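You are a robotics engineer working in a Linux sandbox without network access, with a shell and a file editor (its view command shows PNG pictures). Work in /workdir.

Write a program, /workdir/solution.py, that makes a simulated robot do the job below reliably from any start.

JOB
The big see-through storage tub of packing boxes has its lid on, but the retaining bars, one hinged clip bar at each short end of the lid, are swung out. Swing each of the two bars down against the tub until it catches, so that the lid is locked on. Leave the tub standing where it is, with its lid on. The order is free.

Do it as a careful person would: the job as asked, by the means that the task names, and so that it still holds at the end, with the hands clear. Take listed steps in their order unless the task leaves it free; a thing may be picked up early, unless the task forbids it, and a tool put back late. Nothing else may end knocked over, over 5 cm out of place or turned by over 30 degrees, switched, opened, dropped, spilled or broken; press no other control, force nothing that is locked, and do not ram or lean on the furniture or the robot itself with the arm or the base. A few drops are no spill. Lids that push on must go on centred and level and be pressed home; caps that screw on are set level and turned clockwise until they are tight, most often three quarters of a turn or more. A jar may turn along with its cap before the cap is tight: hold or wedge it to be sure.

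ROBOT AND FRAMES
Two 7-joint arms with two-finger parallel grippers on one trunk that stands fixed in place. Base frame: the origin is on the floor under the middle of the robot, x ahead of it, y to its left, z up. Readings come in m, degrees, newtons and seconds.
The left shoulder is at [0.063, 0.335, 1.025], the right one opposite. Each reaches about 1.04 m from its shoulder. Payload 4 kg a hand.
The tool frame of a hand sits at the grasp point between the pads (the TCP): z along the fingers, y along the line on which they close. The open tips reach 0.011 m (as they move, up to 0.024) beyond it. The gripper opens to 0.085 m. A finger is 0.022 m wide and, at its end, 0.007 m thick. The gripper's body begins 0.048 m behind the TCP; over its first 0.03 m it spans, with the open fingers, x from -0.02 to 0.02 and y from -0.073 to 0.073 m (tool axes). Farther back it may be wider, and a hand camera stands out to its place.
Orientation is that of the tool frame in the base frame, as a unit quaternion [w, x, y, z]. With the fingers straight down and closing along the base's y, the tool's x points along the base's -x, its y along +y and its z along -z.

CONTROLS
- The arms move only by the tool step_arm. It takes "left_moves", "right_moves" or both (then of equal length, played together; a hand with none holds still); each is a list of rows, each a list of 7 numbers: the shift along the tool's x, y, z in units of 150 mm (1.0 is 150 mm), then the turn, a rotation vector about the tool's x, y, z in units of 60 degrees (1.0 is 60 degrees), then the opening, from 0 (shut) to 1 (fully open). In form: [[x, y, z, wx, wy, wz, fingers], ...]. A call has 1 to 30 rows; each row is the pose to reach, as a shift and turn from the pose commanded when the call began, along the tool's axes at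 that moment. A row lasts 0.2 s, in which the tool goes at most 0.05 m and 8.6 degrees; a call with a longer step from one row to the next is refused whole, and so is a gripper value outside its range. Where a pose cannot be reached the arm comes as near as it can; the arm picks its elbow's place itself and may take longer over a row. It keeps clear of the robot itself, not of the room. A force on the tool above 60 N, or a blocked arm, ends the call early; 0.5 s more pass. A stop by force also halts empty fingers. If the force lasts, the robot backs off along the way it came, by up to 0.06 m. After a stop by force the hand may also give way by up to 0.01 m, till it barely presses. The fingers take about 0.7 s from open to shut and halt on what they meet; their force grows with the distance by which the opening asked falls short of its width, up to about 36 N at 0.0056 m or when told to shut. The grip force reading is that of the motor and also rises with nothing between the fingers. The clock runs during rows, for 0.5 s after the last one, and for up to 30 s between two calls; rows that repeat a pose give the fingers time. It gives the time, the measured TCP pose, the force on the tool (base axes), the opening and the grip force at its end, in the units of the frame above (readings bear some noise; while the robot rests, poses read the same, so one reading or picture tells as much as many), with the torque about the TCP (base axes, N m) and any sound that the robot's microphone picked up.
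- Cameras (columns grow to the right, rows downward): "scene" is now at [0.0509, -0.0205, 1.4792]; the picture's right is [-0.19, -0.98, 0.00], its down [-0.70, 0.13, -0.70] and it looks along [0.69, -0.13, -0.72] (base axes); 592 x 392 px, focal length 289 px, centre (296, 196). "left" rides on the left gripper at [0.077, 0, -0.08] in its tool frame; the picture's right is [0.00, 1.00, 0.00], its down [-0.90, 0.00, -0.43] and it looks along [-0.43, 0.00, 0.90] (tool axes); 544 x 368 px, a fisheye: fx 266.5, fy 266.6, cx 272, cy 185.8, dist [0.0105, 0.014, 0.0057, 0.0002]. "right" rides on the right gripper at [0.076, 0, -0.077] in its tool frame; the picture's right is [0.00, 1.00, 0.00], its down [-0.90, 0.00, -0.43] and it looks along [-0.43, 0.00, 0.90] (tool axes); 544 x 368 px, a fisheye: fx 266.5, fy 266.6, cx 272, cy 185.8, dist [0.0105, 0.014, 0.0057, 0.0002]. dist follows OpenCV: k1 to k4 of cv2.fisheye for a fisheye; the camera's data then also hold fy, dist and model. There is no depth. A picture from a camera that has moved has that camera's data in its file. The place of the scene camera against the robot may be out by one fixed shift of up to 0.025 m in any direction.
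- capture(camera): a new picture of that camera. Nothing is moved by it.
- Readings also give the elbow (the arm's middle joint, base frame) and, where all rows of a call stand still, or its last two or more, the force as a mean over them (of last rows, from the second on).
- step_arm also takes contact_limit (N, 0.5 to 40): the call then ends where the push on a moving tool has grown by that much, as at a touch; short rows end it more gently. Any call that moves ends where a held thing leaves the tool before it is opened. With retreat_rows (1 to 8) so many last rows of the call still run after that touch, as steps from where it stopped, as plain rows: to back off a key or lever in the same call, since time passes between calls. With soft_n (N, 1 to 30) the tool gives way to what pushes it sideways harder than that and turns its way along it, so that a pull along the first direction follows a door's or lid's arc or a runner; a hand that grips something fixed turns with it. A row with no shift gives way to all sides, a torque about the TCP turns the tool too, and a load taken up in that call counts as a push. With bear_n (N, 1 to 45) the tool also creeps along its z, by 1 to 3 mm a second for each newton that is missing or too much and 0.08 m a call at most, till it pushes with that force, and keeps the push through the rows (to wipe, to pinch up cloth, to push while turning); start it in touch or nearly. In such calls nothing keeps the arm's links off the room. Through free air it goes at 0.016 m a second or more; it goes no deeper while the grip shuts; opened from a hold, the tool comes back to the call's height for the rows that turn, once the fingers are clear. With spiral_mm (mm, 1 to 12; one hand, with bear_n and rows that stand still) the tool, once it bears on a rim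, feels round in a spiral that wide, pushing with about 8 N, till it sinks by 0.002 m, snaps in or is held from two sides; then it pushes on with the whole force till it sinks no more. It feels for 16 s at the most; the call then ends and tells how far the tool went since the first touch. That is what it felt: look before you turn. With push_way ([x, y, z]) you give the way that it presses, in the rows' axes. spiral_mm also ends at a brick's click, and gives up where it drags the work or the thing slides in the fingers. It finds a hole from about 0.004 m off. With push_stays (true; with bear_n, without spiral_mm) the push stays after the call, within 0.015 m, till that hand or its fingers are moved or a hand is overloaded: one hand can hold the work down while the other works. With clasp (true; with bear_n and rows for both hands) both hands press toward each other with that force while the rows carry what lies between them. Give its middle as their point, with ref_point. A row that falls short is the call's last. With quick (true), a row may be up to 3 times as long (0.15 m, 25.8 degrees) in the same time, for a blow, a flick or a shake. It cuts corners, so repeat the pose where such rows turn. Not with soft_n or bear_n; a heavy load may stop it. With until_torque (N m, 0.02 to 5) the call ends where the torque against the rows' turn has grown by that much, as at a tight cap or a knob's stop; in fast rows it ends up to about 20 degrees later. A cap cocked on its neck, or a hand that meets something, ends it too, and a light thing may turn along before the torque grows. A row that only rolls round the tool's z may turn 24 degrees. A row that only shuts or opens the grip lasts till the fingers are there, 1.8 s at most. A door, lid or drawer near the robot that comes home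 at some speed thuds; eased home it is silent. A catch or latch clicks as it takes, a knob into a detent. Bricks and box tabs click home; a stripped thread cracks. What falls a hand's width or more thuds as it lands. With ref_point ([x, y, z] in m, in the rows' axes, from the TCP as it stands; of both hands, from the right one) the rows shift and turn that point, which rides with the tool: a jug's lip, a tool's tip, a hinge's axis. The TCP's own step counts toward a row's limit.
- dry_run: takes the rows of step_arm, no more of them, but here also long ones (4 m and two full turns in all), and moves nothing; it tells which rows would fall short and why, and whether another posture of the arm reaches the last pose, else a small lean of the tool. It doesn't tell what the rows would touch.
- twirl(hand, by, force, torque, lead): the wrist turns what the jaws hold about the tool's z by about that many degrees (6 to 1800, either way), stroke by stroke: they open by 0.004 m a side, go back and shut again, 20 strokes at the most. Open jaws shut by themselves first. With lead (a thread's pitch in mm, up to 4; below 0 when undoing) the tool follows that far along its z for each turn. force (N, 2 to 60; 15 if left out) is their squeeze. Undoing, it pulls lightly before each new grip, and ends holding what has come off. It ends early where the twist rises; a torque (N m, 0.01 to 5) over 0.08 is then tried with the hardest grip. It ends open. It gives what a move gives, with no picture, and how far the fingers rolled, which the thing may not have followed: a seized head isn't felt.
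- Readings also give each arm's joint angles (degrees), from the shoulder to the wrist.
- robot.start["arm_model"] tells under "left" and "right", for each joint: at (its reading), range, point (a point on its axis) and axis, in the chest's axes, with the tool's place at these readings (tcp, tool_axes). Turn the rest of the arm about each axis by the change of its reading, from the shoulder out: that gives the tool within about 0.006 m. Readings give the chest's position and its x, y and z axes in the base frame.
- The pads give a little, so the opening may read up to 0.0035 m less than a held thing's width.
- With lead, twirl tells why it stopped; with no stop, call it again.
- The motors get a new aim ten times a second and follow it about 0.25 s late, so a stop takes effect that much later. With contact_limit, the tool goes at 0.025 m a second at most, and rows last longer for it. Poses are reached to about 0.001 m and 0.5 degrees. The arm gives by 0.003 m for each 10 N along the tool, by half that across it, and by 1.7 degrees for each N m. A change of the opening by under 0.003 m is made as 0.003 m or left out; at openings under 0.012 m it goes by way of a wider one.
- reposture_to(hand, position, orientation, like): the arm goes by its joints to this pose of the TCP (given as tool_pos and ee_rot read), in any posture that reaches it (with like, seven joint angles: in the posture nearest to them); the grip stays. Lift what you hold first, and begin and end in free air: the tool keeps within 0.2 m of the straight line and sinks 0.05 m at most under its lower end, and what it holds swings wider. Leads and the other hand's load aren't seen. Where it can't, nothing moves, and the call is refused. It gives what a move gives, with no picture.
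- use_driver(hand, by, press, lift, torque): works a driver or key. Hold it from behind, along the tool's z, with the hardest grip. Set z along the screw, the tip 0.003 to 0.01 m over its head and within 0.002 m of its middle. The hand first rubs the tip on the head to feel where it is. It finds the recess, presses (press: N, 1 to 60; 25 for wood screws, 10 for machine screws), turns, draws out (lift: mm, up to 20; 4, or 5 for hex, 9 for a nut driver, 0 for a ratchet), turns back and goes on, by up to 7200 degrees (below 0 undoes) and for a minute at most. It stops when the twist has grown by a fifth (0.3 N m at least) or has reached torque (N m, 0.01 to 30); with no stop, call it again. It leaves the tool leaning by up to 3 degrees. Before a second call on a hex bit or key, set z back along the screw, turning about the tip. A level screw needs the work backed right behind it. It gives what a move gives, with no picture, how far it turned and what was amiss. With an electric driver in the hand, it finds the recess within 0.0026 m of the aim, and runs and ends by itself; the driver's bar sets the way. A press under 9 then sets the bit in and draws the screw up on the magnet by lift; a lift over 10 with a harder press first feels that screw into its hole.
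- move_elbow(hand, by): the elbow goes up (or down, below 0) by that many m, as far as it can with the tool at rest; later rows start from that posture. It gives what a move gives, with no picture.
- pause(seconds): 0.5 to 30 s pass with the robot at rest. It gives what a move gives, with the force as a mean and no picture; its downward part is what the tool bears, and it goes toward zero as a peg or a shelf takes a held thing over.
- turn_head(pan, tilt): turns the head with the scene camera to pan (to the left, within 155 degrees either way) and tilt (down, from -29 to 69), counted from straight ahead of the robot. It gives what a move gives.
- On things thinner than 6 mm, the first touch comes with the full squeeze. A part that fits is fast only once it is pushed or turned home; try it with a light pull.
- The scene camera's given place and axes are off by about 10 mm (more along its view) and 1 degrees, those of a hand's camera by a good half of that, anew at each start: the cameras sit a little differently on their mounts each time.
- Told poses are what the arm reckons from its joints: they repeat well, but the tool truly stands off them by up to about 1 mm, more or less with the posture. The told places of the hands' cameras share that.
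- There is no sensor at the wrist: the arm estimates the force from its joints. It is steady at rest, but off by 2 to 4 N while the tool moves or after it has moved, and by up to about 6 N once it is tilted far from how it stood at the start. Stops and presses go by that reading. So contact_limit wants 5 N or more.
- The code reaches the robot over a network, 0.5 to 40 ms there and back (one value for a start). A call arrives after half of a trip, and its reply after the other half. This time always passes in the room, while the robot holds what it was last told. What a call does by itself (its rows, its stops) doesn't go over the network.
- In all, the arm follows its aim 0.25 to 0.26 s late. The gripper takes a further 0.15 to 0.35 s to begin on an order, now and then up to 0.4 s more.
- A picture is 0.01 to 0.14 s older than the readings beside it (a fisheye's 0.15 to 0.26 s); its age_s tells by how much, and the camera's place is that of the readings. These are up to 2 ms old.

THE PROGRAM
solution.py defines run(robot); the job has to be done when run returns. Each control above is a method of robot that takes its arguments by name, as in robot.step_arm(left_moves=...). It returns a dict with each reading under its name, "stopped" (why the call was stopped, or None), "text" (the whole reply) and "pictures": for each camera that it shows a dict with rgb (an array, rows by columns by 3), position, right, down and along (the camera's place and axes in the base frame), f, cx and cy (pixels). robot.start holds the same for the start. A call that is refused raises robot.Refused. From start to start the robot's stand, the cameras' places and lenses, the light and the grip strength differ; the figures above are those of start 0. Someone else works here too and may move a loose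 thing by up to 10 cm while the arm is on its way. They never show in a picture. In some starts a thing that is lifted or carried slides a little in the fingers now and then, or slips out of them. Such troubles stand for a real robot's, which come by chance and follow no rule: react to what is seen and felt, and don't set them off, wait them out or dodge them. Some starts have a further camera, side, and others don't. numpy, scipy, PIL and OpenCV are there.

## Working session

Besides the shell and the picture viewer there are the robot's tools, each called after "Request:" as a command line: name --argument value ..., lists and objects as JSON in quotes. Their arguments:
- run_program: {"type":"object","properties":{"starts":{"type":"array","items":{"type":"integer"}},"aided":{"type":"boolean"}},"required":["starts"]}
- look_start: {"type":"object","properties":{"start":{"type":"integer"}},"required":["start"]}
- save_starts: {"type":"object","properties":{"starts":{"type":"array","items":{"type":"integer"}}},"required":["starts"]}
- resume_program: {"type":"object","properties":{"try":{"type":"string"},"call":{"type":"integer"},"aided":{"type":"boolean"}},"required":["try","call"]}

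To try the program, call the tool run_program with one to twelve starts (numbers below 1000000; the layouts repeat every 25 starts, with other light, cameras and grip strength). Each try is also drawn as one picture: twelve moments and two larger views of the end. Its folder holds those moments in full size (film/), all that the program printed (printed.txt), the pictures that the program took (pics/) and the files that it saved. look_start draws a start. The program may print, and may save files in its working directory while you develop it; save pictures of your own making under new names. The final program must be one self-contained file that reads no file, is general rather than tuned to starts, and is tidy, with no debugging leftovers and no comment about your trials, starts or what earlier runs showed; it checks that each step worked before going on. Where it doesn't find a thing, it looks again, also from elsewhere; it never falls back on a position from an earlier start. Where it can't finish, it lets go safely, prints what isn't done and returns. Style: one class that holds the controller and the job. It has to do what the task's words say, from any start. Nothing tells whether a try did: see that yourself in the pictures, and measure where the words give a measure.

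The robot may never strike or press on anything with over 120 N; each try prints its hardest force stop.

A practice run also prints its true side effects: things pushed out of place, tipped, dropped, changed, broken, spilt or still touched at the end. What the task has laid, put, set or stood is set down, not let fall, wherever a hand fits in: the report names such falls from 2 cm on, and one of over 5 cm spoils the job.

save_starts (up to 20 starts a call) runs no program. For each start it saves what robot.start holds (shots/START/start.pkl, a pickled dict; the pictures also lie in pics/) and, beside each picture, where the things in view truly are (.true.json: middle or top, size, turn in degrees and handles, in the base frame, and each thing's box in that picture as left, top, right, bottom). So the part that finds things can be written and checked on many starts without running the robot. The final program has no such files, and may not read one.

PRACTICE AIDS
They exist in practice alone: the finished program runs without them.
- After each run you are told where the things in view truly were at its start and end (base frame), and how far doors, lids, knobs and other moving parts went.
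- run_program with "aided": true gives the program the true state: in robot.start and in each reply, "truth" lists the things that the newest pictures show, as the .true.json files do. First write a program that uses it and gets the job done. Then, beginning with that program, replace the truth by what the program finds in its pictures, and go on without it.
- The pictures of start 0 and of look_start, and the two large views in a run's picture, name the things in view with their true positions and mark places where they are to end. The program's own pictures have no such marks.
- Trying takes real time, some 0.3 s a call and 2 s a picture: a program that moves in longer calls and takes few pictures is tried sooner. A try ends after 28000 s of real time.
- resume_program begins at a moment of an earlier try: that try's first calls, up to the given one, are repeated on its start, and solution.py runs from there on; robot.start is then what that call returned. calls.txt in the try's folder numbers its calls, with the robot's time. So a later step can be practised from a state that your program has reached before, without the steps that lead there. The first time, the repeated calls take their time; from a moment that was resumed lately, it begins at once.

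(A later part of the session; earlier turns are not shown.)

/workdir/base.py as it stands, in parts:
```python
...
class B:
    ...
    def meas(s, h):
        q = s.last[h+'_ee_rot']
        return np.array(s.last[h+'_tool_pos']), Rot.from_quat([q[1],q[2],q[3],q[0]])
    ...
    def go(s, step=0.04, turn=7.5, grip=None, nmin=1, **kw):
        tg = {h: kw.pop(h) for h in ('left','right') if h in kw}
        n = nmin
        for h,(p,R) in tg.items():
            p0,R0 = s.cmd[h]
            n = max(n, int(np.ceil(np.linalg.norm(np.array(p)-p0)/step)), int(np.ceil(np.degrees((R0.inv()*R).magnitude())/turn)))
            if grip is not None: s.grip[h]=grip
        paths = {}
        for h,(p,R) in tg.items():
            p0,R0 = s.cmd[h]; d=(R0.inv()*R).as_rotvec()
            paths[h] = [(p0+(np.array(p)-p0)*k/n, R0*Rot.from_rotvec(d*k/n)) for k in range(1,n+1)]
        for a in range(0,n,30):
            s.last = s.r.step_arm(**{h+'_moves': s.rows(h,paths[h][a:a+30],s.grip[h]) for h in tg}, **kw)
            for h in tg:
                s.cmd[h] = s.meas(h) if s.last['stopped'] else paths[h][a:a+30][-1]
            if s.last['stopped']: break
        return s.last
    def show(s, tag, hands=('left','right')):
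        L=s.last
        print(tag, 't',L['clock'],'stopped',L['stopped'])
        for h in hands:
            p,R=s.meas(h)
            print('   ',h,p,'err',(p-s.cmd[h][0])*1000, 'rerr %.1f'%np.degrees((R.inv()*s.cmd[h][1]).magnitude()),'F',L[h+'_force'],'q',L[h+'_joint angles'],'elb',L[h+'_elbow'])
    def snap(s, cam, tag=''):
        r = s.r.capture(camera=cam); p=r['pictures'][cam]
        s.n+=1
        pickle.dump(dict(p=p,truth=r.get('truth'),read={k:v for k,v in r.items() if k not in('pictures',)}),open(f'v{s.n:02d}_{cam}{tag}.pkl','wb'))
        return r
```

View /workdir/runs/003_start1/film.png

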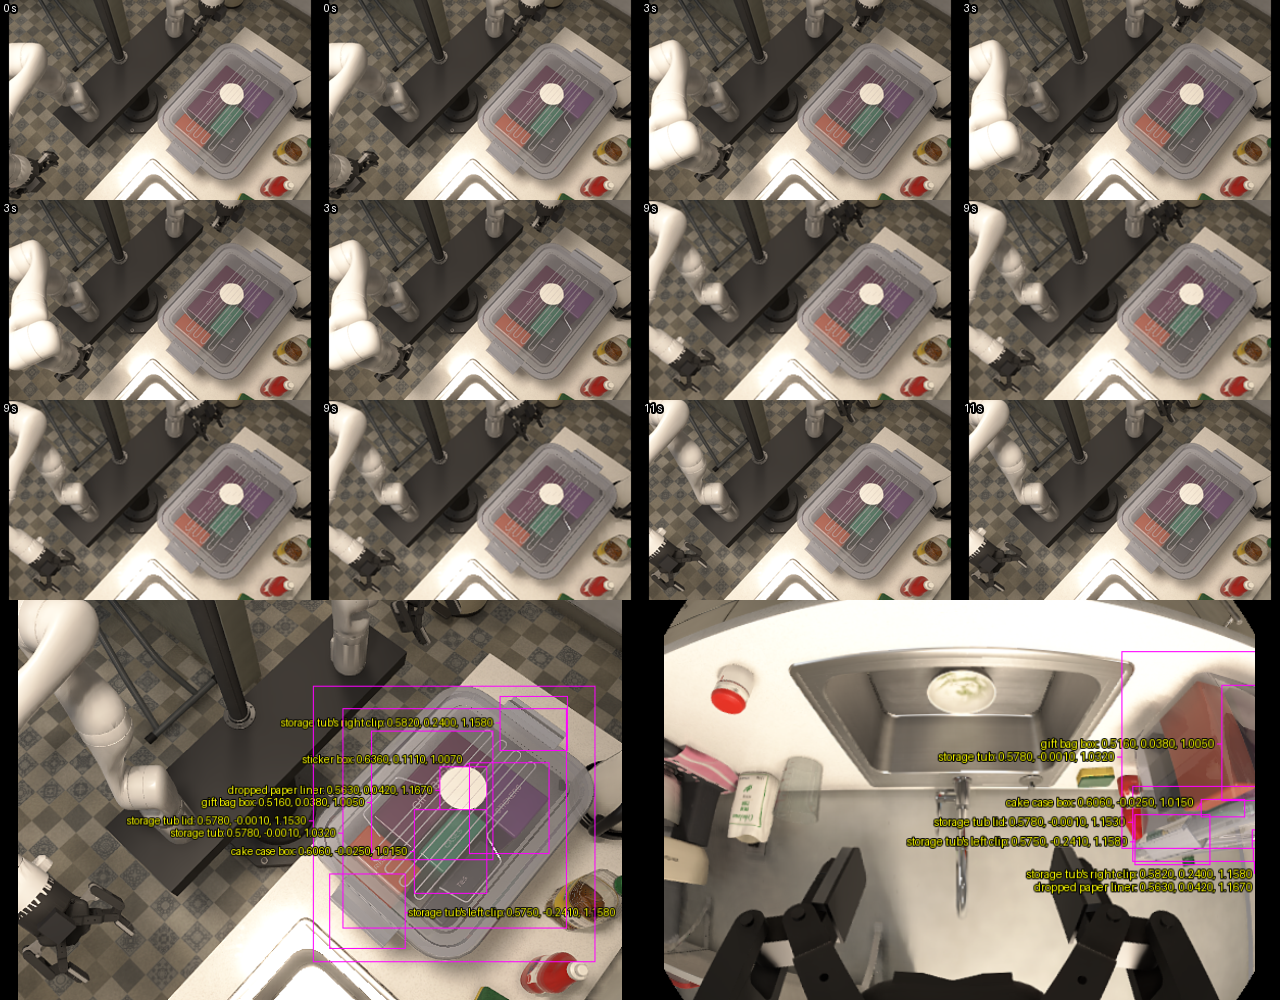

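```bash
cd /workdir; cat > kin.py <<'E'
import pickle,numpy as np
from scipy.spatial.transform import Rotation as Rot
from scipy.optimize import least_squares
np.set_printoptions(precision=3, suppress=True, linewidth=160)
S=pickle.load(open('/workdir/shots/1/start.pkl','rb'))
DOWN = Rot.from_matrix(np.diag([-1., 1, -1]))
def rv(v, deg): return Rot.from_rotvec(np.radians(deg)*np.array(v,float))
def fk(h,q,pts=False):
    m=S['arm_model'][h]; R=np.eye(3); t=np.zeros(3); P=[]
    for p,a,q0,qi in zip(m['point'],m['axis'],m['at'],q):
        p=np.array(p);a=np.array(a)/np.linalg.norm(a)
        P.append(R@p+t+S['chest position'])
        Ri=Rot.from_rotvec(a*np.radians(qi-q0)).as_matrix()
        t=t+R@(p-Ri@p); R=R@Ri
    out=R@np.array(m['tcp'])+t+S['chest position'], R@np.array(m['tool_axes']).T
    return (*out,np.array(P)) if pts else out
def ik(h,p,R,q0=None):
    m=S['arm_model'][h]; rg=np.array(m['range'])
    q0=np.array(m['at'] if q0 is None else q0,float)
    def f(q):
        a,b=fk(h,q)
        return np.r_[(a-p)*1000,np.degrees((Rot.from_matrix(b)*R.inv()).as_rotvec())*5,(q-q0)*0.002]
    r=least_squares(f,np.clip(q0,rg[:,0]+.1,rg[:,1]-.1),bounds=(rg[:,0],rg[:,1]))
    return r.x,np.linalg.norm(r.fun[:6])
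if __name__=='__main__':
  for x in (0.45,0.58,0.68):
    for z in (1.13,1.25,1.35,1.42):
        for pitch in (0,25,45):
            R=rv([0,1,0],-pitch)*DOWN
            q,e=ik('left',np.array([x,0.26,z]),R)
            print(x,z,pitch,q.round(0),round(e,1))
E
python3 kin.py
```

```text
0.45 1.13 0 [  8.  11.  -3.  78.   0.  90. 170.] 0.0
0.45 1.13 25 [ 16.  -6.   1. 102.   7.  60. 163.] 0.0
0.45 1.13 45 [ 17. -16.  -3. 121.  24.  35. 144.] 0.0
0.45 1.25 0 [  7.  15.  -4.  51.   1. 114. 169.] 0.0
0.45 1.25 25 [ 16.  -5.   1.  79.   6.  82. 165.] 0.0
0.45 1.25 45 [ 21. -18.  -0. 100.  18.  56. 154.] 0.0
0.45 1.35 0 [  9.  12.  -1.  43.   0. 117. 170.] 56.9
0.45 1.35 25 [ 14.   2.  -1.  52.   6. 102. 168.] 0.0
0.45 1.35 45 [ 21. -14.  -0.  78.  16.  73. 160.] 0.0
0.45 1.42 0 [  9.  10.  -1.  38.   0. 117. 170.] 102.6
0.45 1.42 25 [ 26.   9.  19.  28.   0. 117. 173.] 9.8
0.45 1.42 45 [ 20.  -8.  -1.  59.  15.  86. 164.] 0.0
0.58 1.13 0 [  5.  31.  -7.  49.   3. 100. 170.] 0.0
0.58 1.13 25 [  8.  11.  -3.  84.   6.  61. 168.] 0.0
0.58 1.13 45 [ 13.   1.  -0. 107.  19.  29. 154.] 0.0
0.58 1.25 0 [  7.  32.  -0.  27.   0. 117. 172.] 27.3
0.58 1.25 25 [  8.  13.  -3.  59.   5.  83. 170.] 0.0
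0.58 1.25 45 [ 14.  -1.   1.  86.  12.  51. 163.] 0.0
0.58 1.35 0 [  7.  27.  -0.  24.   0. 117. 172.] 85.1
0.58 1.35 25 [  9.  24.  -4.  21.   7. 110. 172.] 0.0
0.58 1.35 45 [ 13.   3.  -0.  64.  10.  69. 167.] 0.0
0.58 1.42 0 [  7.  24.  -1.  20.   0. 117. 172.] 127.2
0.58 1.42 25 [ 11.  26.   6.   7.  -0. 117. 174.] 36.3
0.58 1.42 45 [ 11.   9.  -2.  42.  10.  85. 170.] 0.0
0.68 1.13 0 [  6.  52.  -1.   9.   1. 117. 174.] 12.1
0.68 1.13 25 [  5.  26.  -5.  64.   7.  66. 169.] 0.0
0.68 1.13 45 [  8.  14.  -2.  91.  15.  31. 160.] 0.0
0.68 1.25 0 [  6.  43.  -1.  10.   0. 117. 174.] 68.0
0.68 1.25 25 [  6.  31.  -5.  32.   7.  93. 172.] 0.0
0.68 1.25 45 [  8.  13.  -3.  71.  10.  52. 167.] 0.0
0.68 1.35 0 [  6.  37.  -1.   8.   1. 117. 174.] 120.8
0.68 1.35 25 [  12.   38.  137.    2. -130.  114.  174.] 32.9
0.68 1.35 45 [  8.  18.  -3.  45.   9.  73. 170.] 0.0
0.68 1.42 0 [  6.  34.  -1.   6.   1. 117. 174.] 160.3
0.68 1.42 25 [  12.   34.  137.    2. -130.  112.  174.] 72.5
0.68 1.42 45 [ 11.  32.  41.   2. -33. 101. 175.] 1.1
```

```bash
cd /workdir; python3 - <<'E'
import re
s=open('base.py').read()
s=s.replace("""            for h in tg:
                s.cmd[h] = s.meas(h) if s.last['stopped'] else paths[h][a:a+30][-1]
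            if s.last['stopped']: break
""","""            short=[k for k in s.last if 'out of reach' in k]
            for k in short: print('SHORT',k,s.last[k])
            for h in tg:
                s.cmd[h] = s.meas(h) if s.last['stopped'] or short else paths[h][a:a+30][-1]
            if s.last['stopped'] or short: break
""")
open('base.py','w').write(s)
E
cat > e1.py <<'E'
def ori(sg,pitch,lean,roll):
    # pitch forward, lean inwards, roll about tool z
    return rv([1,0,0],-sg*lean)*rv([0,1,0],-pitch)*DOWN*rv([0,0,1],-sg*roll)
def run(robot):
    b=B(robot)
    T={t['name']:t for t in robot.start['truth']} if isinstance(robot.start['truth'],list) else robot.start['truth']
    c=np.array(T['storage tub lid']['centre']); print(c)
    cx,cy=c[:2]
    def both(x,y,z,pitch,lean,roll,**kw):
        b.go(left=([cx+x,cy+y,z],ori(1,pitch,lean,roll)),right=([cx+x,cy-y,z],ori(-1,pitch,lean,roll)),**kw); b.show(str((x,y,z,pitch,lean,roll)))
    b.go(left=(b.cmd['left'][0]+[0,0,0.03],ori(1,35,0,0)),right=(b.cmd['right'][0]+[0,0,0.03],ori(-1,35,0,0)))
    both(-0.15,0.30,1.30,35,0,0)
    b.snap('left');b.snap('right')
    both(-0.10,0.31,1.19,35,0,0)
    b.snap('left');b.snap('right')
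    both(-0.12,0.33,1.12,50,0,0)
    b.snap('left');b.snap('right')
    both(-0.12,0.33,1.30,35,0,0)
    both(-0.03,0.26,1.28,30,0,90)
    b.snap('left');b.snap('right')
    both(0.0,0.30,1.19,25,20,90)
    b.snap('left');b.snap('right')
    both(0.0,0.26,1.30,30,0,90)
    both(-0.02,0.22,1.33,30,0,180)
    b.snap('left');b.snap('right')
    both(-0.06,0.24,1.24,30,0,180)
    b.snap('left');b.snap('right')
E
cat base.py e1.py > solution.py
python3 - <<'E'
import sys; sys.path.insert(0,'/workdir')
from kin import *
def ori(sg,pitch,lean,roll):
    return rv([1,0,0],-sg*lean)*rv([0,1,0],-pitch)*DOWN*rv([0,0,1],-sg*roll)
for h,sg in(('left',1),('right',-1)):
  q=None
  for (x,y,z,p,l,r) in [(-0.15,0.30,1.30,35,0,0),(-0.10,0.31,1.19,35,0,0),(-0.12,0.33,1.12,50,0,0),(-0.12,0.33,1.30,35,0,0),(-0.03,0.26,1.28,30,0,90),(0.0,0.30,1.19,25,20,90),(0.0,0.26,1.30,30,0,90),(-0.02,0.22,1.33,30,0,180),(-0.06,0.24,1.24,30,0,180)]:
    R=ori(sg,p,l,r)
    q,e=ik(h,np.array([0.58+x,sg*y,z]),R,q); print(h,q.round(0),round(e,1),'cam',R.apply([0.077,0,-0.08]),R.apply([-.43,0,.9]))
E
```

```text
left [ 20. -14.   7.  81.   9.  78. 168.] 0.0 cam [-0.109  0.     0.021] [ 0.868  0.    -0.491]
left [ 18. -10.  11.  99.   7.  56. 171.] 0.0 cam [-0.109  0.     0.021] [ 0.868  0.    -0.491]
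left [ 11. -19.   8. 128.  13.  21. 167.] 0.0 cam [-0.111  0.    -0.008] [ 0.966  0.    -0.249]
left [ 22. -11.  16.  79.   6.  77. 175.] 0.0 cam [-0.109  0.     0.021] [ 0.868  0.    -0.491]
left [29.  6. 21. 65.  2. 80. 81.] 0.0 cam [-0.04  -0.077  0.069] [ 0.45   0.43  -0.779]
left [  9.  11.  24.  77. -30.  73. 103.] 0.0 cam [-0.034 -0.048  0.094] [ 0.38   0.125 -0.914]
left [27. 12. 25. 54. -3. 85. 85.] 0.0 cam [-0.04  -0.077  0.069] [ 0.45   0.43  -0.779]
left [40. 13. 36. 47. -5. 92. -8.] 0.0 cam [ 0.027 -0.     0.108] [ 0.078  0.    -0.994]
left [ 45.   1.  30.  78.   8.  73. -16.] 0.0 cam [ 0.027 -0.     0.108] [ 0.078  0.    -0.994]
right [ -31.  -15.  -24.   80.   -9.   78. -175.] 0.0 cam [-0.109  0.     0.021] [ 0.868  0.    -0.491]
right [ -31.  -11.  -27.   98.   -8.   56. -175.] 0.0 cam [-0.109  0.     0.021] [ 0.868  0.    -0.491]
right [ -17.  -19.  -11.  128.  -20.   22. -160.] 0.0 cam [-0.111  0.    -0.008] [ 0.966  0.    -0.249]
right [ -20.  -10.  -14.   78.   -6.   77. -175.] 0.0 cam [-0.109  0.     0.021] [ 0.868  0.    -0.491]
right [-133.  -51.  -36.  104.  -80.  117. -175.] 188.3 cam [-0.04   0.077  0.069] [ 0.45  -0.43  -0.779]
right [-148.  -47.  -64.  110.  -83.  117. -175.] 174.6 cam [-0.034  0.048  0.094] [ 0.38  -0.125 -0.914]
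right [-135.  -51.  -38.  101.  -84.  117. -175.] 207.6 cam [-0.04   0.077  0.069] [ 0.45  -0.43  -0.779]
right [-175.  -30.  -83.  145.  -76.  117. -175.] 454.8 cam [0.027 0.    0.108] [ 0.078 -0.    -0.994]
right [-175.   -1.  173.   77.    6.   72.  -13.] 0.0 cam [0.027 0.    0.108] [ 0.078 -0.    -0.994]
```

```bash
cd /workdir; cat > e1.py <<'E'
def ori(sg,pitch,lean,roll):
    # pitch forward, lean inwards, roll about tool z
    return rv([1,0,0],-sg*lean)*rv([0,1,0],-pitch)*DOWN*rv([0,0,1],-roll)
def run(robot):
    b=B(robot)
    T={t['name']:t for t in robot.start['truth']} if isinstance(robot.start['truth'],list) else robot.start['truth']
    c=np.array(T['storage tub lid']['centre']); print(c)
    cx,cy=c[:2]
    def both(x,y,z,pitch,lean,roll,**kw):
        b.go(left=([cx+x,cy+y,z],ori(1,pitch,lean,roll)),right=([cx+x,cy-y,z],ori(-1,pitch,lean,roll)),**kw); b.show(str((x,y,z,pitch,lean,roll)))
    b.go(left=(b.cmd['left'][0]+[0,0,0.03],ori(1,35,0,10)),right=(b.cmd['right'][0]+[0,0,0.03],ori(-1,35,0,10)))
    both(-0.15,0.30,1.30,35,0,10)
    b.snap('left');b.snap('right')
    both(-0.10,0.32,1.20,35,0,10)
    b.snap('left');b.snap('right')
    both(-0.12,0.33,1.30,35,0,10)
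    both(-0.03,0.26,1.30,35,0,90)
    b.snap('left');b.snap('right')
    both(-0.02,0.22,1.33,30,0,180)
    b.snap('left');b.snap('right')
    both(-0.06,0.25,1.23,30,0,180)
    b.snap('left');b.snap('right')
    both(-0.06,0.30,1.23,80,0,180)
    both(-0.12,0.28,1.23,80,0,180)
    b.snap('left');b.snap('right')
    both(-0.20,0.28,1.23,80,0,180)
    both(-0.20,0.28,1.12,80,0,180)
    b.snap('left');b.snap('right')
E
cat base.py e1.py > solution.py
python3 - <<'E'
import sys; sys.path.insert(0,'/workdir')
from kin import *
def ori(sg,pitch,lean,roll):
    return rv([1,0,0],-sg*lean)*rv([0,1,0],-pitch)*DOWN*rv([0,0,1],-roll)
for h,sg in(('right',-1),):
  q=None
  for (x,y,z,p,l,r) in [(-0.15,0.30,1.30,35,0,10),(-0.03,0.26,1.30,35,0,90),(-0.02,0.22,1.33,30,0,180),(-0.06,0.30,1.23,80,0,180),(-0.12,0.28,1.23,80,0,180),(-0.20,0.28,1.23,80,0,180),(-0.20,0.28,1.12,80,0,180)]:
    R=ori(sg,p,l,r)
    q,e=ik(h,np.array([0.58+x,sg*y,z]),R,q); print(h,q.round(0),round(e,1),'cam',R.apply([0.077,0,-0.08]),R.apply([-.43,0,.9]))
E
```

```text
right [ -24.  -14.  -20.   80.   -7.   78. -167.] 0.0 cam [-0.108 -0.013  0.022] [ 0.863  0.075 -0.494]
right [ -14.    5.  -30.   66.   12.   76. -105.] 0.0 cam [-0.046 -0.077  0.066] [ 0.516  0.43  -0.737]
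right [ -6.  16. -41.  45.  26.  95. -23.] 0.0 cam [ 0.027 -0.     0.108] [ 0.078  0.    -0.994]
right [-26. -19. -24. 133.  13. -17. -20.] 0.0 cam [-0.065 -0.     0.09 ] [ 0.812  0.    -0.58 ]
right [-19. -30. -22. 138.  12. -10. -22.] 0.0 cam [-0.065 -0.     0.09 ] [ 0.812  0.    -0.58 ]
right [ -8. -45. -15. 141.  12.   4. -22.] 0.0 cam [-0.065 -0.     0.09 ] [ 0.812  0.    -0.58 ]
right [-13. -40. -29. 145.  71.   6. -91.] 55.2 cam [-0.065 -0.     0.09 ] [ 0.812  0.    -0.58 ]
```

```bash
cd /workdir; python3 - <<'E'
s=open('e1.py').read()
s=s[:s.index("    both(-0.06,0.30,1.23,80")]+"""    both(-0.08,0.28,1.25,45,0,180)
    both(-0.10,0.30,1.16,45,0,180)
    b.snap('left');b.snap('right')
"""
open('e1.py','w').write(s)
E
cat base.py e1.py > solution.py
```

```text
(no output)
```

Request:
run_program --starts '[1]' --aided true

```text
start 1: the program ran to its end; ended at 16 s after 21 calls; force stops 0; side effects: none; picture: runs/004_start1/film.png
truly, at the start (base frame, m): storage tub's left clip middle [0.58, -0.24, 1.158], turned to 39.8 degrees (shut 0.0, open 40.0); storage tub's right clip middle [0.58, 0.241, 1.158], turned to 39.8 degrees (shut 0.0, open 40.0); dropped paper liner middle [0.564, 0.042, 1.167], its own corners [[0.594, 0.015, 1.167], [0.593, 0.073, 1.167], [0.534, 0.07, 1.167], [0.535, 0.011, 1.167]], 100% lying open; storage tub lid middle [0.58, 0.0, 1.153], turned 90.0 degrees; gift bag box middle [0.517, 0.038, 1.005], turned 90.0 degrees; storage tub middle [0.58, 0.0, 1.032], turned 90.0 degrees; sticker box middle [0.636, 0.112, 1.007], turned 90.0 degrees; cake case box middle [0.608, -0.024, 1.015], turned 90.0 degrees; ribbon box middle [0.54, -0.136, 1.01], turned 90.0 degrees
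truly, at the end (base frame, m): storage tub's left clip middle [0.58, -0.24, 1.158], turned to 39.8 degrees (shut 0.0, open 40.0); storage tub's right clip middle [0.58, 0.241, 1.158], turned to 39.8 degrees (shut 0.0, open 40.0); ribbon box middle [0.54, -0.136, 1.01], turned 90.0 degrees; dropped paper liner middle [0.564, 0.042, 1.167], its own corners [[0.594, 0.015, 1.167], [0.593, 0.073, 1.167], [0.534, 0.07, 1.167], [0.535, 0.011, 1.167]], 100% lying open; sticker box middle [0.636, 0.112, 1.007], turned 90.0 degrees; gift bag box middle [0.517, 0.038, 1.005], turned 90.0 degrees; storage tub lid middle [0.58, 0.0, 1.153], turned 90.0 degrees; kettle switch middle [0.713, 0.293, 0.948], turned to 0.0 degrees (shut 0.0, open 14.0); kettle lid middle [0.81, 0.345, 1.125], turned to -0.0 degrees (shut 0.0, open 82.0); cake case box middle [0.608, -0.024, 1.015], turned 90.0 degrees; storage tub middle [0.58, 0.0, 1.032], turned 90.0 degrees; twist tie box middle [0.67, -0.067, 1.0], turned 90.0 degrees; kettle middle [0.81, 0.317, 1.024], turned -90.0 degrees; kettle base middle [0.81, 0.348, 0.921], turned -90.0 degrees; lid middle [0.87, 0.08, 1.177], turned -90.0 degrees
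truly, parts that move: storage tub's left clip turns from 0 (shut) to 40 (open) degrees: 39.8 at the start, 39.8 to 39.8 on the way, 39.8 at the end; storage tub's right clip turns from 0 (shut) to 40 (open) degrees: 39.8 at the start, 39.8 to 39.8 on the way, 39.8 at the end; kettle lid turns from 0 (shut) to 82 (open) degrees: -0 at the start, -0 to -0 on the way, -0 at the end; kettle switch turns from 0 (shut) to 14 (open) degrees: 0 at the start, 0 to 0 on the way, 0 at the end; tap spout turns from 0 (shut) to 60 (open) degrees: 0 at the start, 0 to 0 on the way, 0 at the end
 [ 0.3 -0.1 -0.3] rerr 0.2 F [1.9, 3.6, 0.3] q [25.9, -10.8, 18.4, 97.5, 8.4, 58.3, 161.1] elb [-0.007, 0.369, 1.4391]
    right [ 0.4796 -0.32    1.1994] err [-0.4  0.  -0.6] rerr 0.2 F [-0.9, 1.1, -1.7] q [-38.4, -11.0, -30.5, 96.5, -11.1, 58.5, -160.3] elb [-0.0091, -0.2831, 1.4372]
(-0.12, 0.33, 1.3, 35, 0, 10) t 6.2 stopped None
    left [0.4599 0.3294 1.2997] err [-0.1 -0.6 -0.3] rerr 0.2 F [1.3, 3.1, -1.3] q [26.4, -10.9, 18.9, 78.9, 7.4, 76.8, 163.9] elb [-0.0071, 0.37, 1.438]
    right [ 0.4597 -0.3309  1.3005] err [-0.3 -0.9  0.5] rerr 0.3 F [-0.8, 0.9, -3.1] q [-38.8, -10.7, -26.7, 77.8, -11.4, 77.2, -159.7] elb [-0.0068, -0.284, 1.4381]
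(-0.03, 0.26, 1.3, 35, 0, 90) t 9.0 stopped None
    left [0.5502 0.2593 1.3002] err [ 0.2 -0.7  0.2] rerr 0.3 F [1.3, 3.4, -0.4] q [23.3, 3.3, 12.1, 66.4, 6.0, 76.1, 78.7] elb [0.0858, 0.3251, 1.4448]
    right [ 0.5501 -0.2597  1.3001] err [0.1 0.3 0.1] rerr 0.3 F [-0.8, 1.2, -2.3] q [-21.8, 5.8, -39.9, 65.1, 13.5, 76.9, -105.8] elb [0.0931, -0.3512, 1.4442]
(-0.02, 0.22, 1.33, 30, 0, 180) t 12.2 stopped None
    left [0.56   0.2199 1.3302] err [ 0.  -0.1  0.2] rerr 0.5 F [2.5, 2.8, -0.1] q [28.4, 12.8, 17.8, 46.3, 2.0, 92.2, -11.8] elb [0.1462, 0.2899, 1.435]
    right [ 0.5602 -0.2201  1.3299] err [ 0.2 -0.1 -0.1] rerr 0.4 F [-1.5, 0.1, -2.5] q [-10.1, 18.3, -51.9, 44.2, 31.9, 96.6, -25.3] elb [0.184, -0.36, 1.4259]
(-0.06, 0.25, 1.23, 30, 0, 180) t 13.6 stopped None
    left [0.5195 0.2497 1.2302] err [-0.5 -0.3  0.2] rerr 0.3 F [4.0, 2.5, -0.2] q [30.5, 0.2, 16.5, 80.1, 7.1, 70.5, -14.8] elb [0.0659, 0.333, 1.4462]
    right [ 0.5195 -0.2502  1.2296] err [-0.5 -0.2 -0.4] rerr 0.2 F [-0.7, 0.0, -2.3] q [-38.0, 3.6, -56.0, 78.3, 12.1, 71.1, -18.1] elb [0.0721, -0.3488, 1.4451]
(-0.08, 0.28, 1.25, 45, 0, 180) t 14.8 stopped None
    left [0.5005 0.2795 1.2501] err [ 0.5 -0.5  0.1] rerr 0.3 F [2.2, 2.5, -1.3] q [30.1, -12.4, 12.8, 96.0, 17.7, 53.5, -21.4] elb [-0.0139, 0.3791, 1.436]
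    right [ 0.4997 -0.28    1.2505] err [-0.3  0.   0.5] rerr 0.1 F [-2.0, 0.4, -2.9] q [-41.7, -15.4, -36.2, 95.1, -13.9, 52.5, 6.9] elb [-0.0312, -0.2579, 1.429]
(-0.1, 0.3, 1.16, 45, 0, 180) t 15.9 stopped None
    left [0.48   0.3    1.1599] err [ 0.   0.  -0.1] rerr 0.1 F [2.3, 3.3, -2.3] q [29.3, -15.8, 15.0, 114.7, 21.8, 38.1, -25.2] elb [-0.036, 0.39, 1.4298]
    right [ 0.4798 -0.3006  1.1604] err [-0.2 -0.6  0.4] rerr 0.3 F [-1.7, 1.3, -2.3] q [-38.3, -17.8, -30.8, 113.7, -20.8, 37.6, 16.7] elb [-0.047, -0.2531, 1.4249]
```

```bash
cd /workdir; cat > mv.py <<'E'
import sys,glob,pickle,cv2,numpy as np
d=sys.argv[1]; fs=sorted(glob.glob(d+'/v*.pkl'))
ims=[]
for f in fs:
    im=pickle.load(open(f,'rb'))['p']['rgb'][:,:,::-1]
    im=cv2.resize(im,(544,368)).copy(); cv2.putText(im,f.split('/')[-1][:-4],(5,20),0,0.6,(0,255,255),2); ims.append(im)
n=int(sys.argv[2]) if len(sys.argv)>2 else 4
while len(ims)%n: ims.append(ims[0]*0)
cv2.imwrite('pics/z.png',np.vstack([np.hstack(ims[i:i+n]) for i in range(0,len(ims),n)]))
E
python3 mv.py runs/004_start1
```

```text
(no output)
```

View /workdir/pics/z.png

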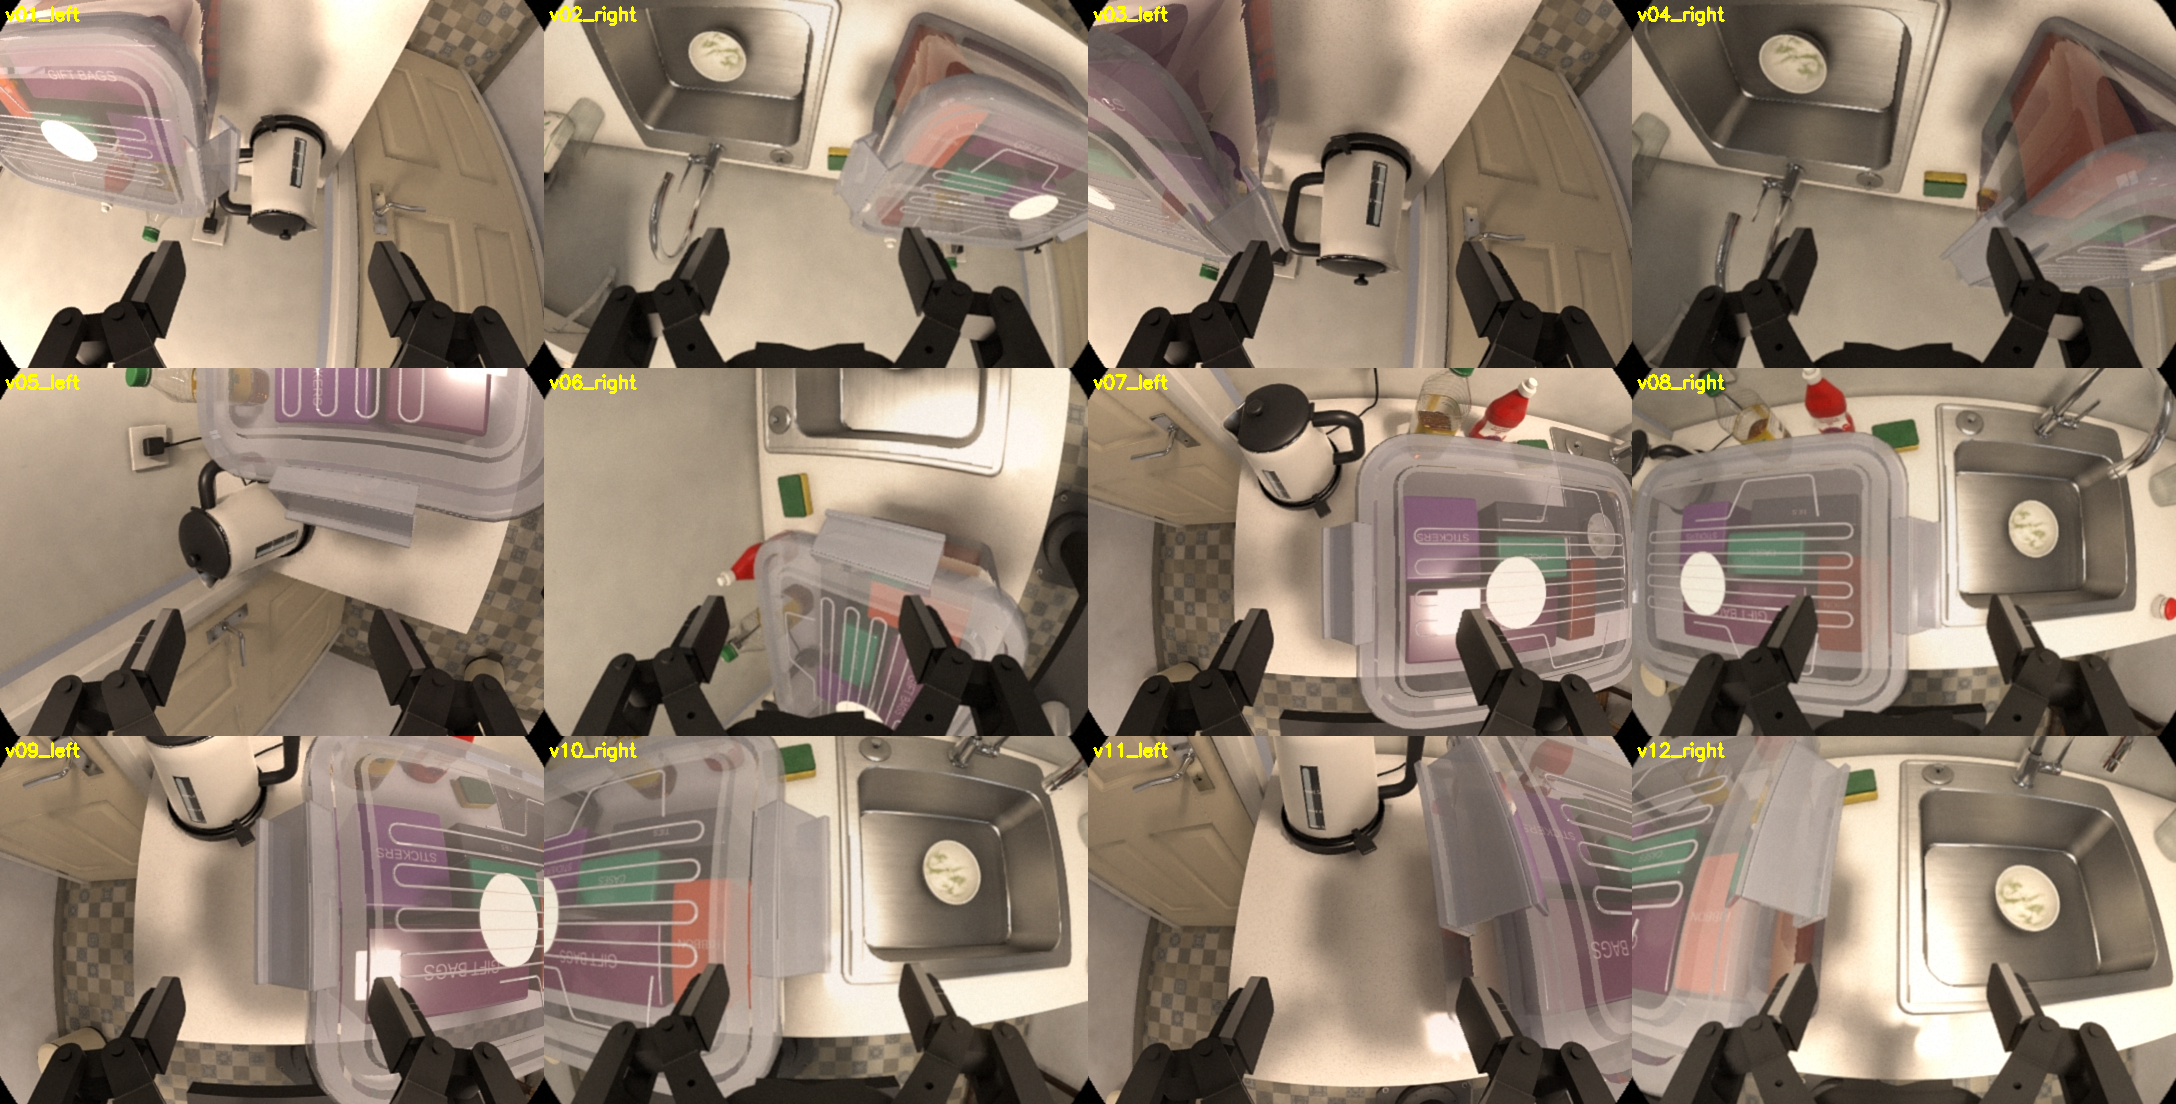

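```bash
cd /workdir; cat > cam.py <<'E'
import numpy as np, pickle, cv2
def project(p,P):
    d=np.asarray(P,float)-p['position']
    x,y,z=d@p['right'],d@p['down'],d@p['along']
    if p.get('model')=='fisheye':
        r=np.hypot(x,y)+1e-12; th=np.arctan2(r,z); k=p['dist']
        s=th*(1+k[0]*th**2+k[1]*th**4+k[2]*th**6+k[3]*th**8)/r
        return np.stack([p['cx']+p['f']*x*s,p['cy']+p['fy']*y*s],-1)
    return np.stack([p['cx']+p['f']*x/z,p['cy']+p['f']*y/z],-1)
def rect(p,o,u,v,nu,nv):
    U,V=np.meshgrid(np.arange(nu),np.arange(nv))
    P=np.array(o)+U[...,None]*np.array(u)+V[...,None]*np.array(v)
    m=project(p,P).astype(np.float32)
    return cv2.remap(p['rgb'],m[...,0],m[...,1],cv2.INTER_CUBIC)
E
python3 - <<'E'
from cam import *
out=[]
for f,sg in(('v11_left',1),('v12_right',-1)):
    p=pickle.load(open(f'runs/004_start1/{f}.pkl','rb'))['p']
    s=0.0001
    im=rect(p,[0.58-0.06,sg*0.19,1.20],[0,sg*s,0],[0,0,-s],900,900)[:,:,::-1].copy()
    im=cv2.convertScaleAbs(im,alpha=2.0,beta=-150)
    for k in range(10):
        cv2.line(im,(k*100,0),(k*100,900),(0,255,255),1); cv2.line(im,(0,k*100),(900,k*100),(0,255,255),1)
        cv2.putText(im,'%.2f'%(0.19+k*.01),(k*100+2,15),0,0.5,(0,0,255),1);cv2.putText(im,'%.2f'%(1.2-k*.01),(2,k*100-3),0,0.5,(0,0,255),1)
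    for y,z in((.212,1.169),(.259,1.153)):
        cv2.circle(im,(int((y-.19)/s),int((1.2-z)/s)),6,(0,0,255),2)
    out.append(im)
cv2.imwrite('pics/z.png',np.hstack(out))
E
```

```text
(no output)
```

View /workdir/pics/z.png

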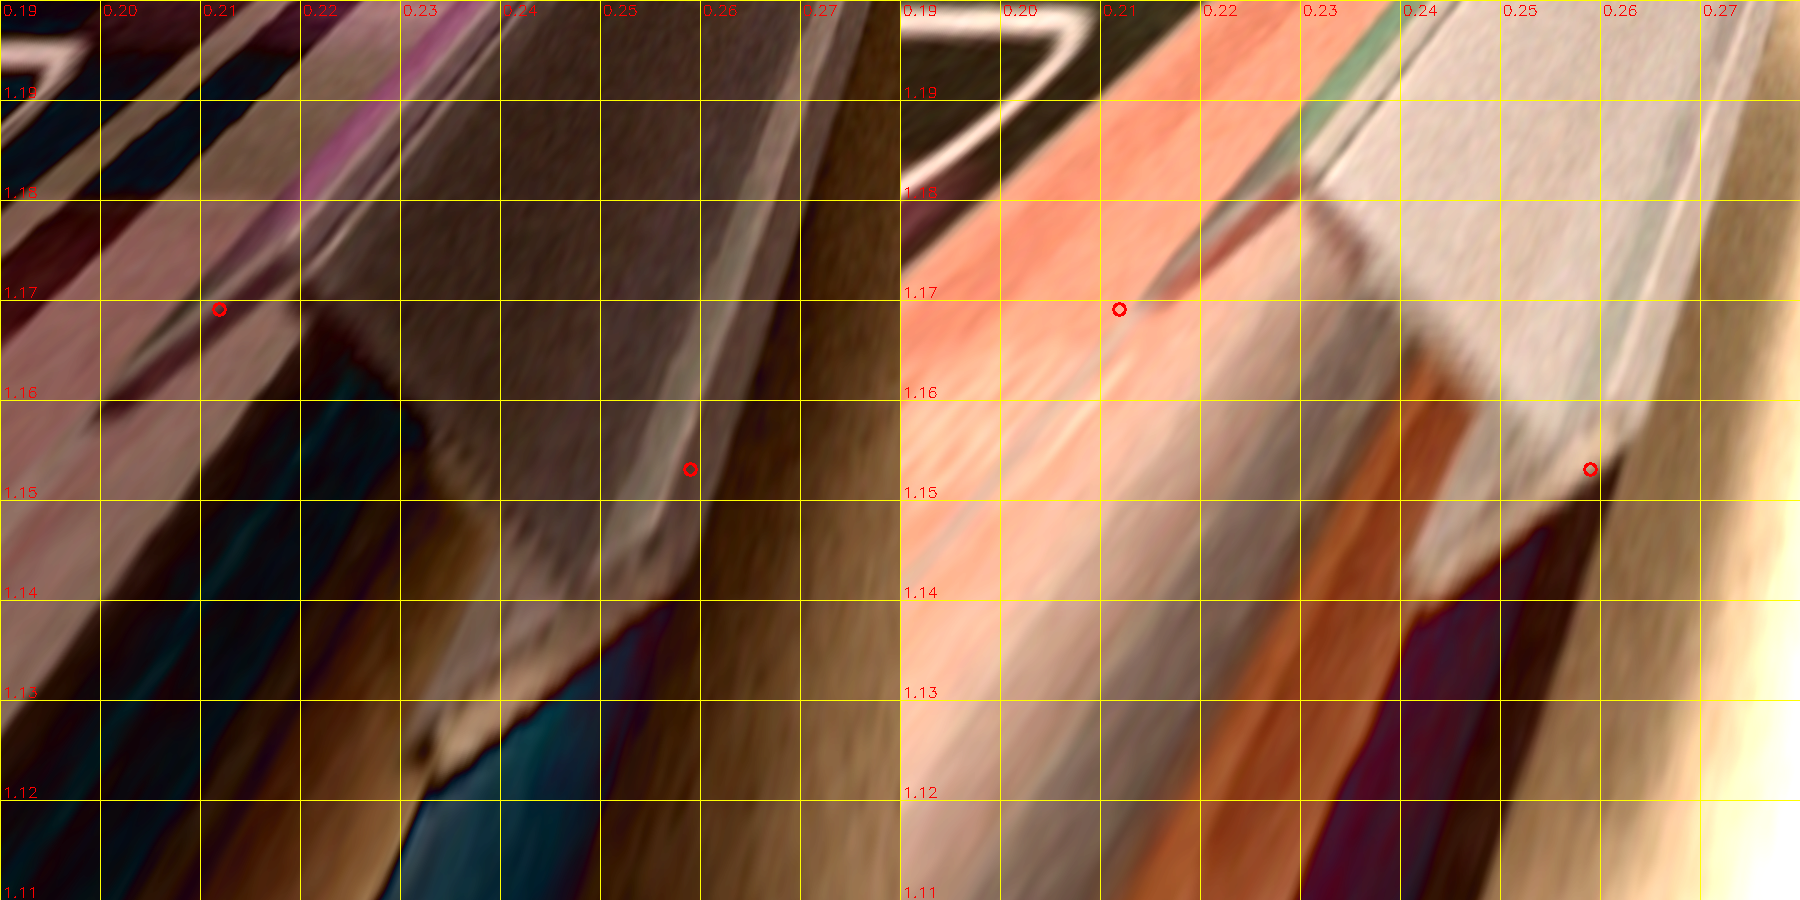

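```bash
cd /workdir; cat > e2.py <<'E'
def ori(sg,pitch,lean,roll):
    return rv([1,0,0],-sg*lean)*rv([0,1,0],-pitch)*DOWN*rv([0,0,1],-roll)
def run(robot):
    b=B(robot)
    T={t['name']:t for t in robot.start['truth']}
    c=np.array(T['storage tub lid']['centre']); print(c)
    cx,cy=c[:2]
    def both(x,y,z,pitch,lean,roll,**kw):
        b.go(left=([cx+x,cy+y,z],ori(1,pitch,lean,roll)),right=([cx+x,cy-y,z],ori(-1,pitch,lean,roll)),**kw); b.show(str((x,y,z,pitch,lean,roll)))
    b.go(left=(b.cmd['left'][0]+[0,0,0.03],ori(1,35,0,10)),right=(b.cmd['right'][0]+[0,0,0.03],ori(-1,35,0,10)))
    both(-0.08,0.26,1.31,35,0,90)
    both(-0.02,0.22,1.33,30,0,180)
    b.snap('left');b.snap('right')
    def tip(y,z,**kw):
        tg={}
        for h,sg in(('left',1),('right',-1)):
            R=ori(sg,20,45,180)
            tg[h]=(np.array([cx,cy+sg*y,z])-R.apply([0,0,0.024]),R)
        b.go(**tg,**kw)
        L=b.last; T={t['name']:t for t in L.get('truth',[])}
        print('%.4f %.4f'%(y,z),L['stopped'],'L',L['left_force'],(b.meas('left')[0]-tg['left'][0])*1000,'R',L['right_force'],(b.meas('right')[0]-tg['right'][0])*1000,[t['now'] for n,t in T.items() if 'clip' in n],T.get('storage tub lid',{}).get('centre'),[l for l in L['text'].split('\n') if 'sound' in l.lower() or 'click' in l.lower() or 'heard' in l.lower()])
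    tip(0.27,1.22,grip=0); b.show('pre')
    tip(0.258,1.175)
    b.snap('left');b.snap('right')
    r=0.043
    for a in range(-3,66,3):
        tip(0.212+r*np.cos(np.radians(a)),1.169-r*np.sin(np.radians(a)))
        if max(np.linalg.norm(b.last[h+'_force']) for h in('left','right'))>35: break
    print(b.last['text'])
    b.snap('left');b.snap('right')
    tip(0.27,1.145)
    tip(0.28,1.22)
    b.snap('left');b.snap('right')
    both(-0.02,0.22,1.33,30,0,180,grip=1)
    b.snap('left');b.snap('right'); b.snap('scene')
E
cat base.py e2.py > solution.py
```

```text
(no output)
```

Request:
run_program --starts '[1]' --aided true

```text
start 1: the program ran to its end; ended at 32 s after 42 calls; force stops 0; side effects: none; picture: runs/005_start1/film.png
truly, at the start (base frame, m): storage tub's left clip middle [0.58, -0.24, 1.158], turned to 39.8 degrees (shut 0.0, open 40.0); storage tub's right clip middle [0.58, 0.241, 1.158], turned to 39.8 degrees (shut 0.0, open 40.0); dropped paper liner middle [0.564, 0.042, 1.167], its own corners [[0.594, 0.015, 1.167], [0.593, 0.073, 1.167], [0.534, 0.07, 1.167], [0.535, 0.011, 1.167]], 100% lying open; storage tub lid middle [0.58, 0.0, 1.153], turned 90.0 degrees; gift bag box middle [0.517, 0.038, 1.005], turned 90.0 degrees; storage tub middle [0.58, 0.0, 1.032], turned 90.0 degrees; sticker box middle [0.636, 0.112, 1.007], turned 90.0 degrees; cake case box middle [0.608, -0.024, 1.015], turned 90.0 degrees; ribbon box middle [0.54, -0.136, 1.01], turned 90.0 degrees
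truly, at the end (base frame, m): storage tub's left clip middle [0.58, -0.227, 1.143], turned to -0.0 degrees (shut 0.0, open 40.0); storage tub's right clip middle [0.58, 0.227, 1.143], turned to -0.0 degrees (shut 0.0, open 40.0); dropped paper liner middle [0.564, 0.042, 1.167], its own corners [[0.594, 0.014, 1.167], [0.593, 0.073, 1.167], [0.534, 0.07, 1.167], [0.535, 0.011, 1.167]], 100% lying open; storage tub lid middle [0.58, 0.0, 1.153], turned 90.0 degrees; ribbon box middle [0.54, -0.136, 1.01], turned 90.0 degrees; kettle lid middle [0.81, 0.345, 1.125], turned to -0.0 degrees (shut 0.0, open 82.0); sticker box middle [0.636, 0.112, 1.007], turned 90.0 degrees; lid middle [0.87, 0.08, 1.177], turned -90.0 degrees; storage tub middle [0.58, 0.0, 1.032], turned 90.0 degrees; cake case box middle [0.608, -0.024, 1.015], turned 90.0 degrees; gift bag box middle [0.517, 0.038, 1.005], turned 90.0 degrees; twist tie box middle [0.67, -0.067, 1.0], turned 90.0 degrees; kettle switch middle [0.713, 0.293, 0.948], turned to 0.0 degrees (shut 0.0, open 14.0); kettle middle [0.81, 0.317, 1.024], turned -90.0 degrees
truly, parts that move: storage tub's left clip turns from 0 (shut) to 40 (open) degrees: 39.8 at the start, -0 to 39.8 on the way, -0 at the end; storage tub's right clip turns from 0 (shut) to 40 (open) degrees: 39.8 at the start, -0 to 39.9 on the way, -0 at the end; kettle lid turns from 0 (shut) to 82 (open) degrees: -0 at the start, -0 to -0 on the way, -0 at the end; kettle switch turns from 0 (shut) to 14 (open) degrees: 0 at the start, 0 to 0 on the way, 0 at the end; tap spout turns from 0 (shut) to 60 (open) degrees: 0 at the start, 0 to 0 on the way, 0 at the end
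]
0.2424 1.1386 None L [2.5, 1.6, 1.9] [ 0.1085 -0.5527  0.1585] R [-1.8, -0.9, -2.1] [-0.3915 -0.1473  0.0585] [0.1, 0.1] [0.58, 0.0, 1.153] []
0.2408 1.1370 None L [1.5, -0.4, 0.7] [-0.0915 -0.7197 -0.3919] R [-0.8, -0.6, -1.8] [-0.4915 -0.1803  0.1081] [0.1, 0.1] [0.58, 0.0, 1.153] []
0.2391 1.1356 None L [3.0, 2.5, 0.6] [0.0085 0.5921 0.0702] R [-2.0, -1.2, -2.0] [-0.1915 -0.0921 -0.0298] [-0.0, -0.0] [0.58, 0.0, 1.153] []
0.2373 1.1342 None L [2.9, 5.2, 1.8] [0.0085 1.5781 1.1406] R [-0.5, -3.1, -0.2] [-0.1915 -1.0781  0.9406] [-0.0, -0.0] [0.58, 0.0, 1.153] []
0.2354 1.1329 None L [0.7, 6.2, 3.8] [0.0085 3.2334 2.1157] R [-2.2, -5.3, 1.5] [-0.1915 -2.6334  1.9157] [-0.0, -0.0] [0.58, 0.0, 1.153] []
0.2335 1.1318 None L [1.5, 8.8, 6.0] [-0.0915  5.1529  3.292 ] R [-3.5, -7.4, 3.5] [-0.2915 -4.1529  2.892 ] [-0.0, -0.0] [0.58, 0.0, 1.153] []
0.2315 1.1307 None L [-0.6, 11.7, 7.3] [-0.0915  7.1313  4.2662] R [-3.9, -10.8, 5.2] [-0.2915 -5.9313  3.7662] [-0.0, -0.0] [0.58, 0.0, 1.153] []
clock: 27.8
left_tool_pos: [0.5717, 0.2546, 1.1509]
left_ee_rot: [0.376, 0.91, 0.067, 0.162]
left_force: [-0.6, 11.7, 7.3]
left_moment: [0.13, 0.13, -0.32]
left_opening: 0.0
left_grasp_force: 10.8
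left_joint angles: [-16.9, 16.4, 1.3, 86.8, -50.3, 74.3, 23.0]
left_elbow: [0.1719, 0.37, 1.4281]
right_tool_pos: [0.5715, -0.2534, 1.1504]
right_ee_rot: [-0.374, 0.91, -0.069, 0.164]
right_force: [-3.9, -10.8, 5.2]
right_moment: [0.37, -0.57, 0.05]
right_opening: 0.0
right_grasp_force: 11.2
right_joint angles: [-50.1, 22.6, -47.4, 86.0, -31.9, 63.0, 10.0]
right_elbow: [0.1549, -0.455, 1.4149]
left joints allow a turn about the tool's z of: [160.0, -200.0]
right joints allow a turn about the tool's z of: [190.0, -240.0]
chest position: [-0.0003, -0.0, 1.0247]
chest axes: [[1.0, 0.0, 0.0004], [0.0, 1.0, -0.0001], [-0.0004, 0.0001, 1.0]]
0.2700 1.1450 None L [2.6, -2.0, -0.4] [ 0.0085 -0.1471  0.0529] R [0.0, -1.0, -1.7] [-0.6915 -0.0529 -0.1471] [-0.0, -0.0] [0.58, 0.0, 1.153] []
0.2800 1.2200 None L [1.4, 0.1, -3.1] [-0.0915 -0.4471 -0.5471] R [0.3, -0.8, -3.3] [-0.7915 -0.2529 -0.2471] [-0.0, -0.0] [0.58, 0.0, 1.153] []
(-0.02, 0.22, 1.33, 30, 0, 180) t 31.8 stopped None
    left [0.5607 0.2203 1.33  ] err [0.7 0.3 0. ] rerr 0.0 F [2.5, 0.7, -1.8] q [17.2, 13.0, -0.3, 45.7, 8.8, 92.5, -14.9] elb [0.152, 0.3071, 1.4351]
    right [ 0.5601 -0.2202  1.33  ] err [ 0.1 -0.2  0. ] rerr 0.2 F [-1.3, 0.8, -2.4] q [-3.9, 15.7, -37.4, 45.0, 24.3, 94.5, -22.4] elb [0.17, -0.344, 1.4309]
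```

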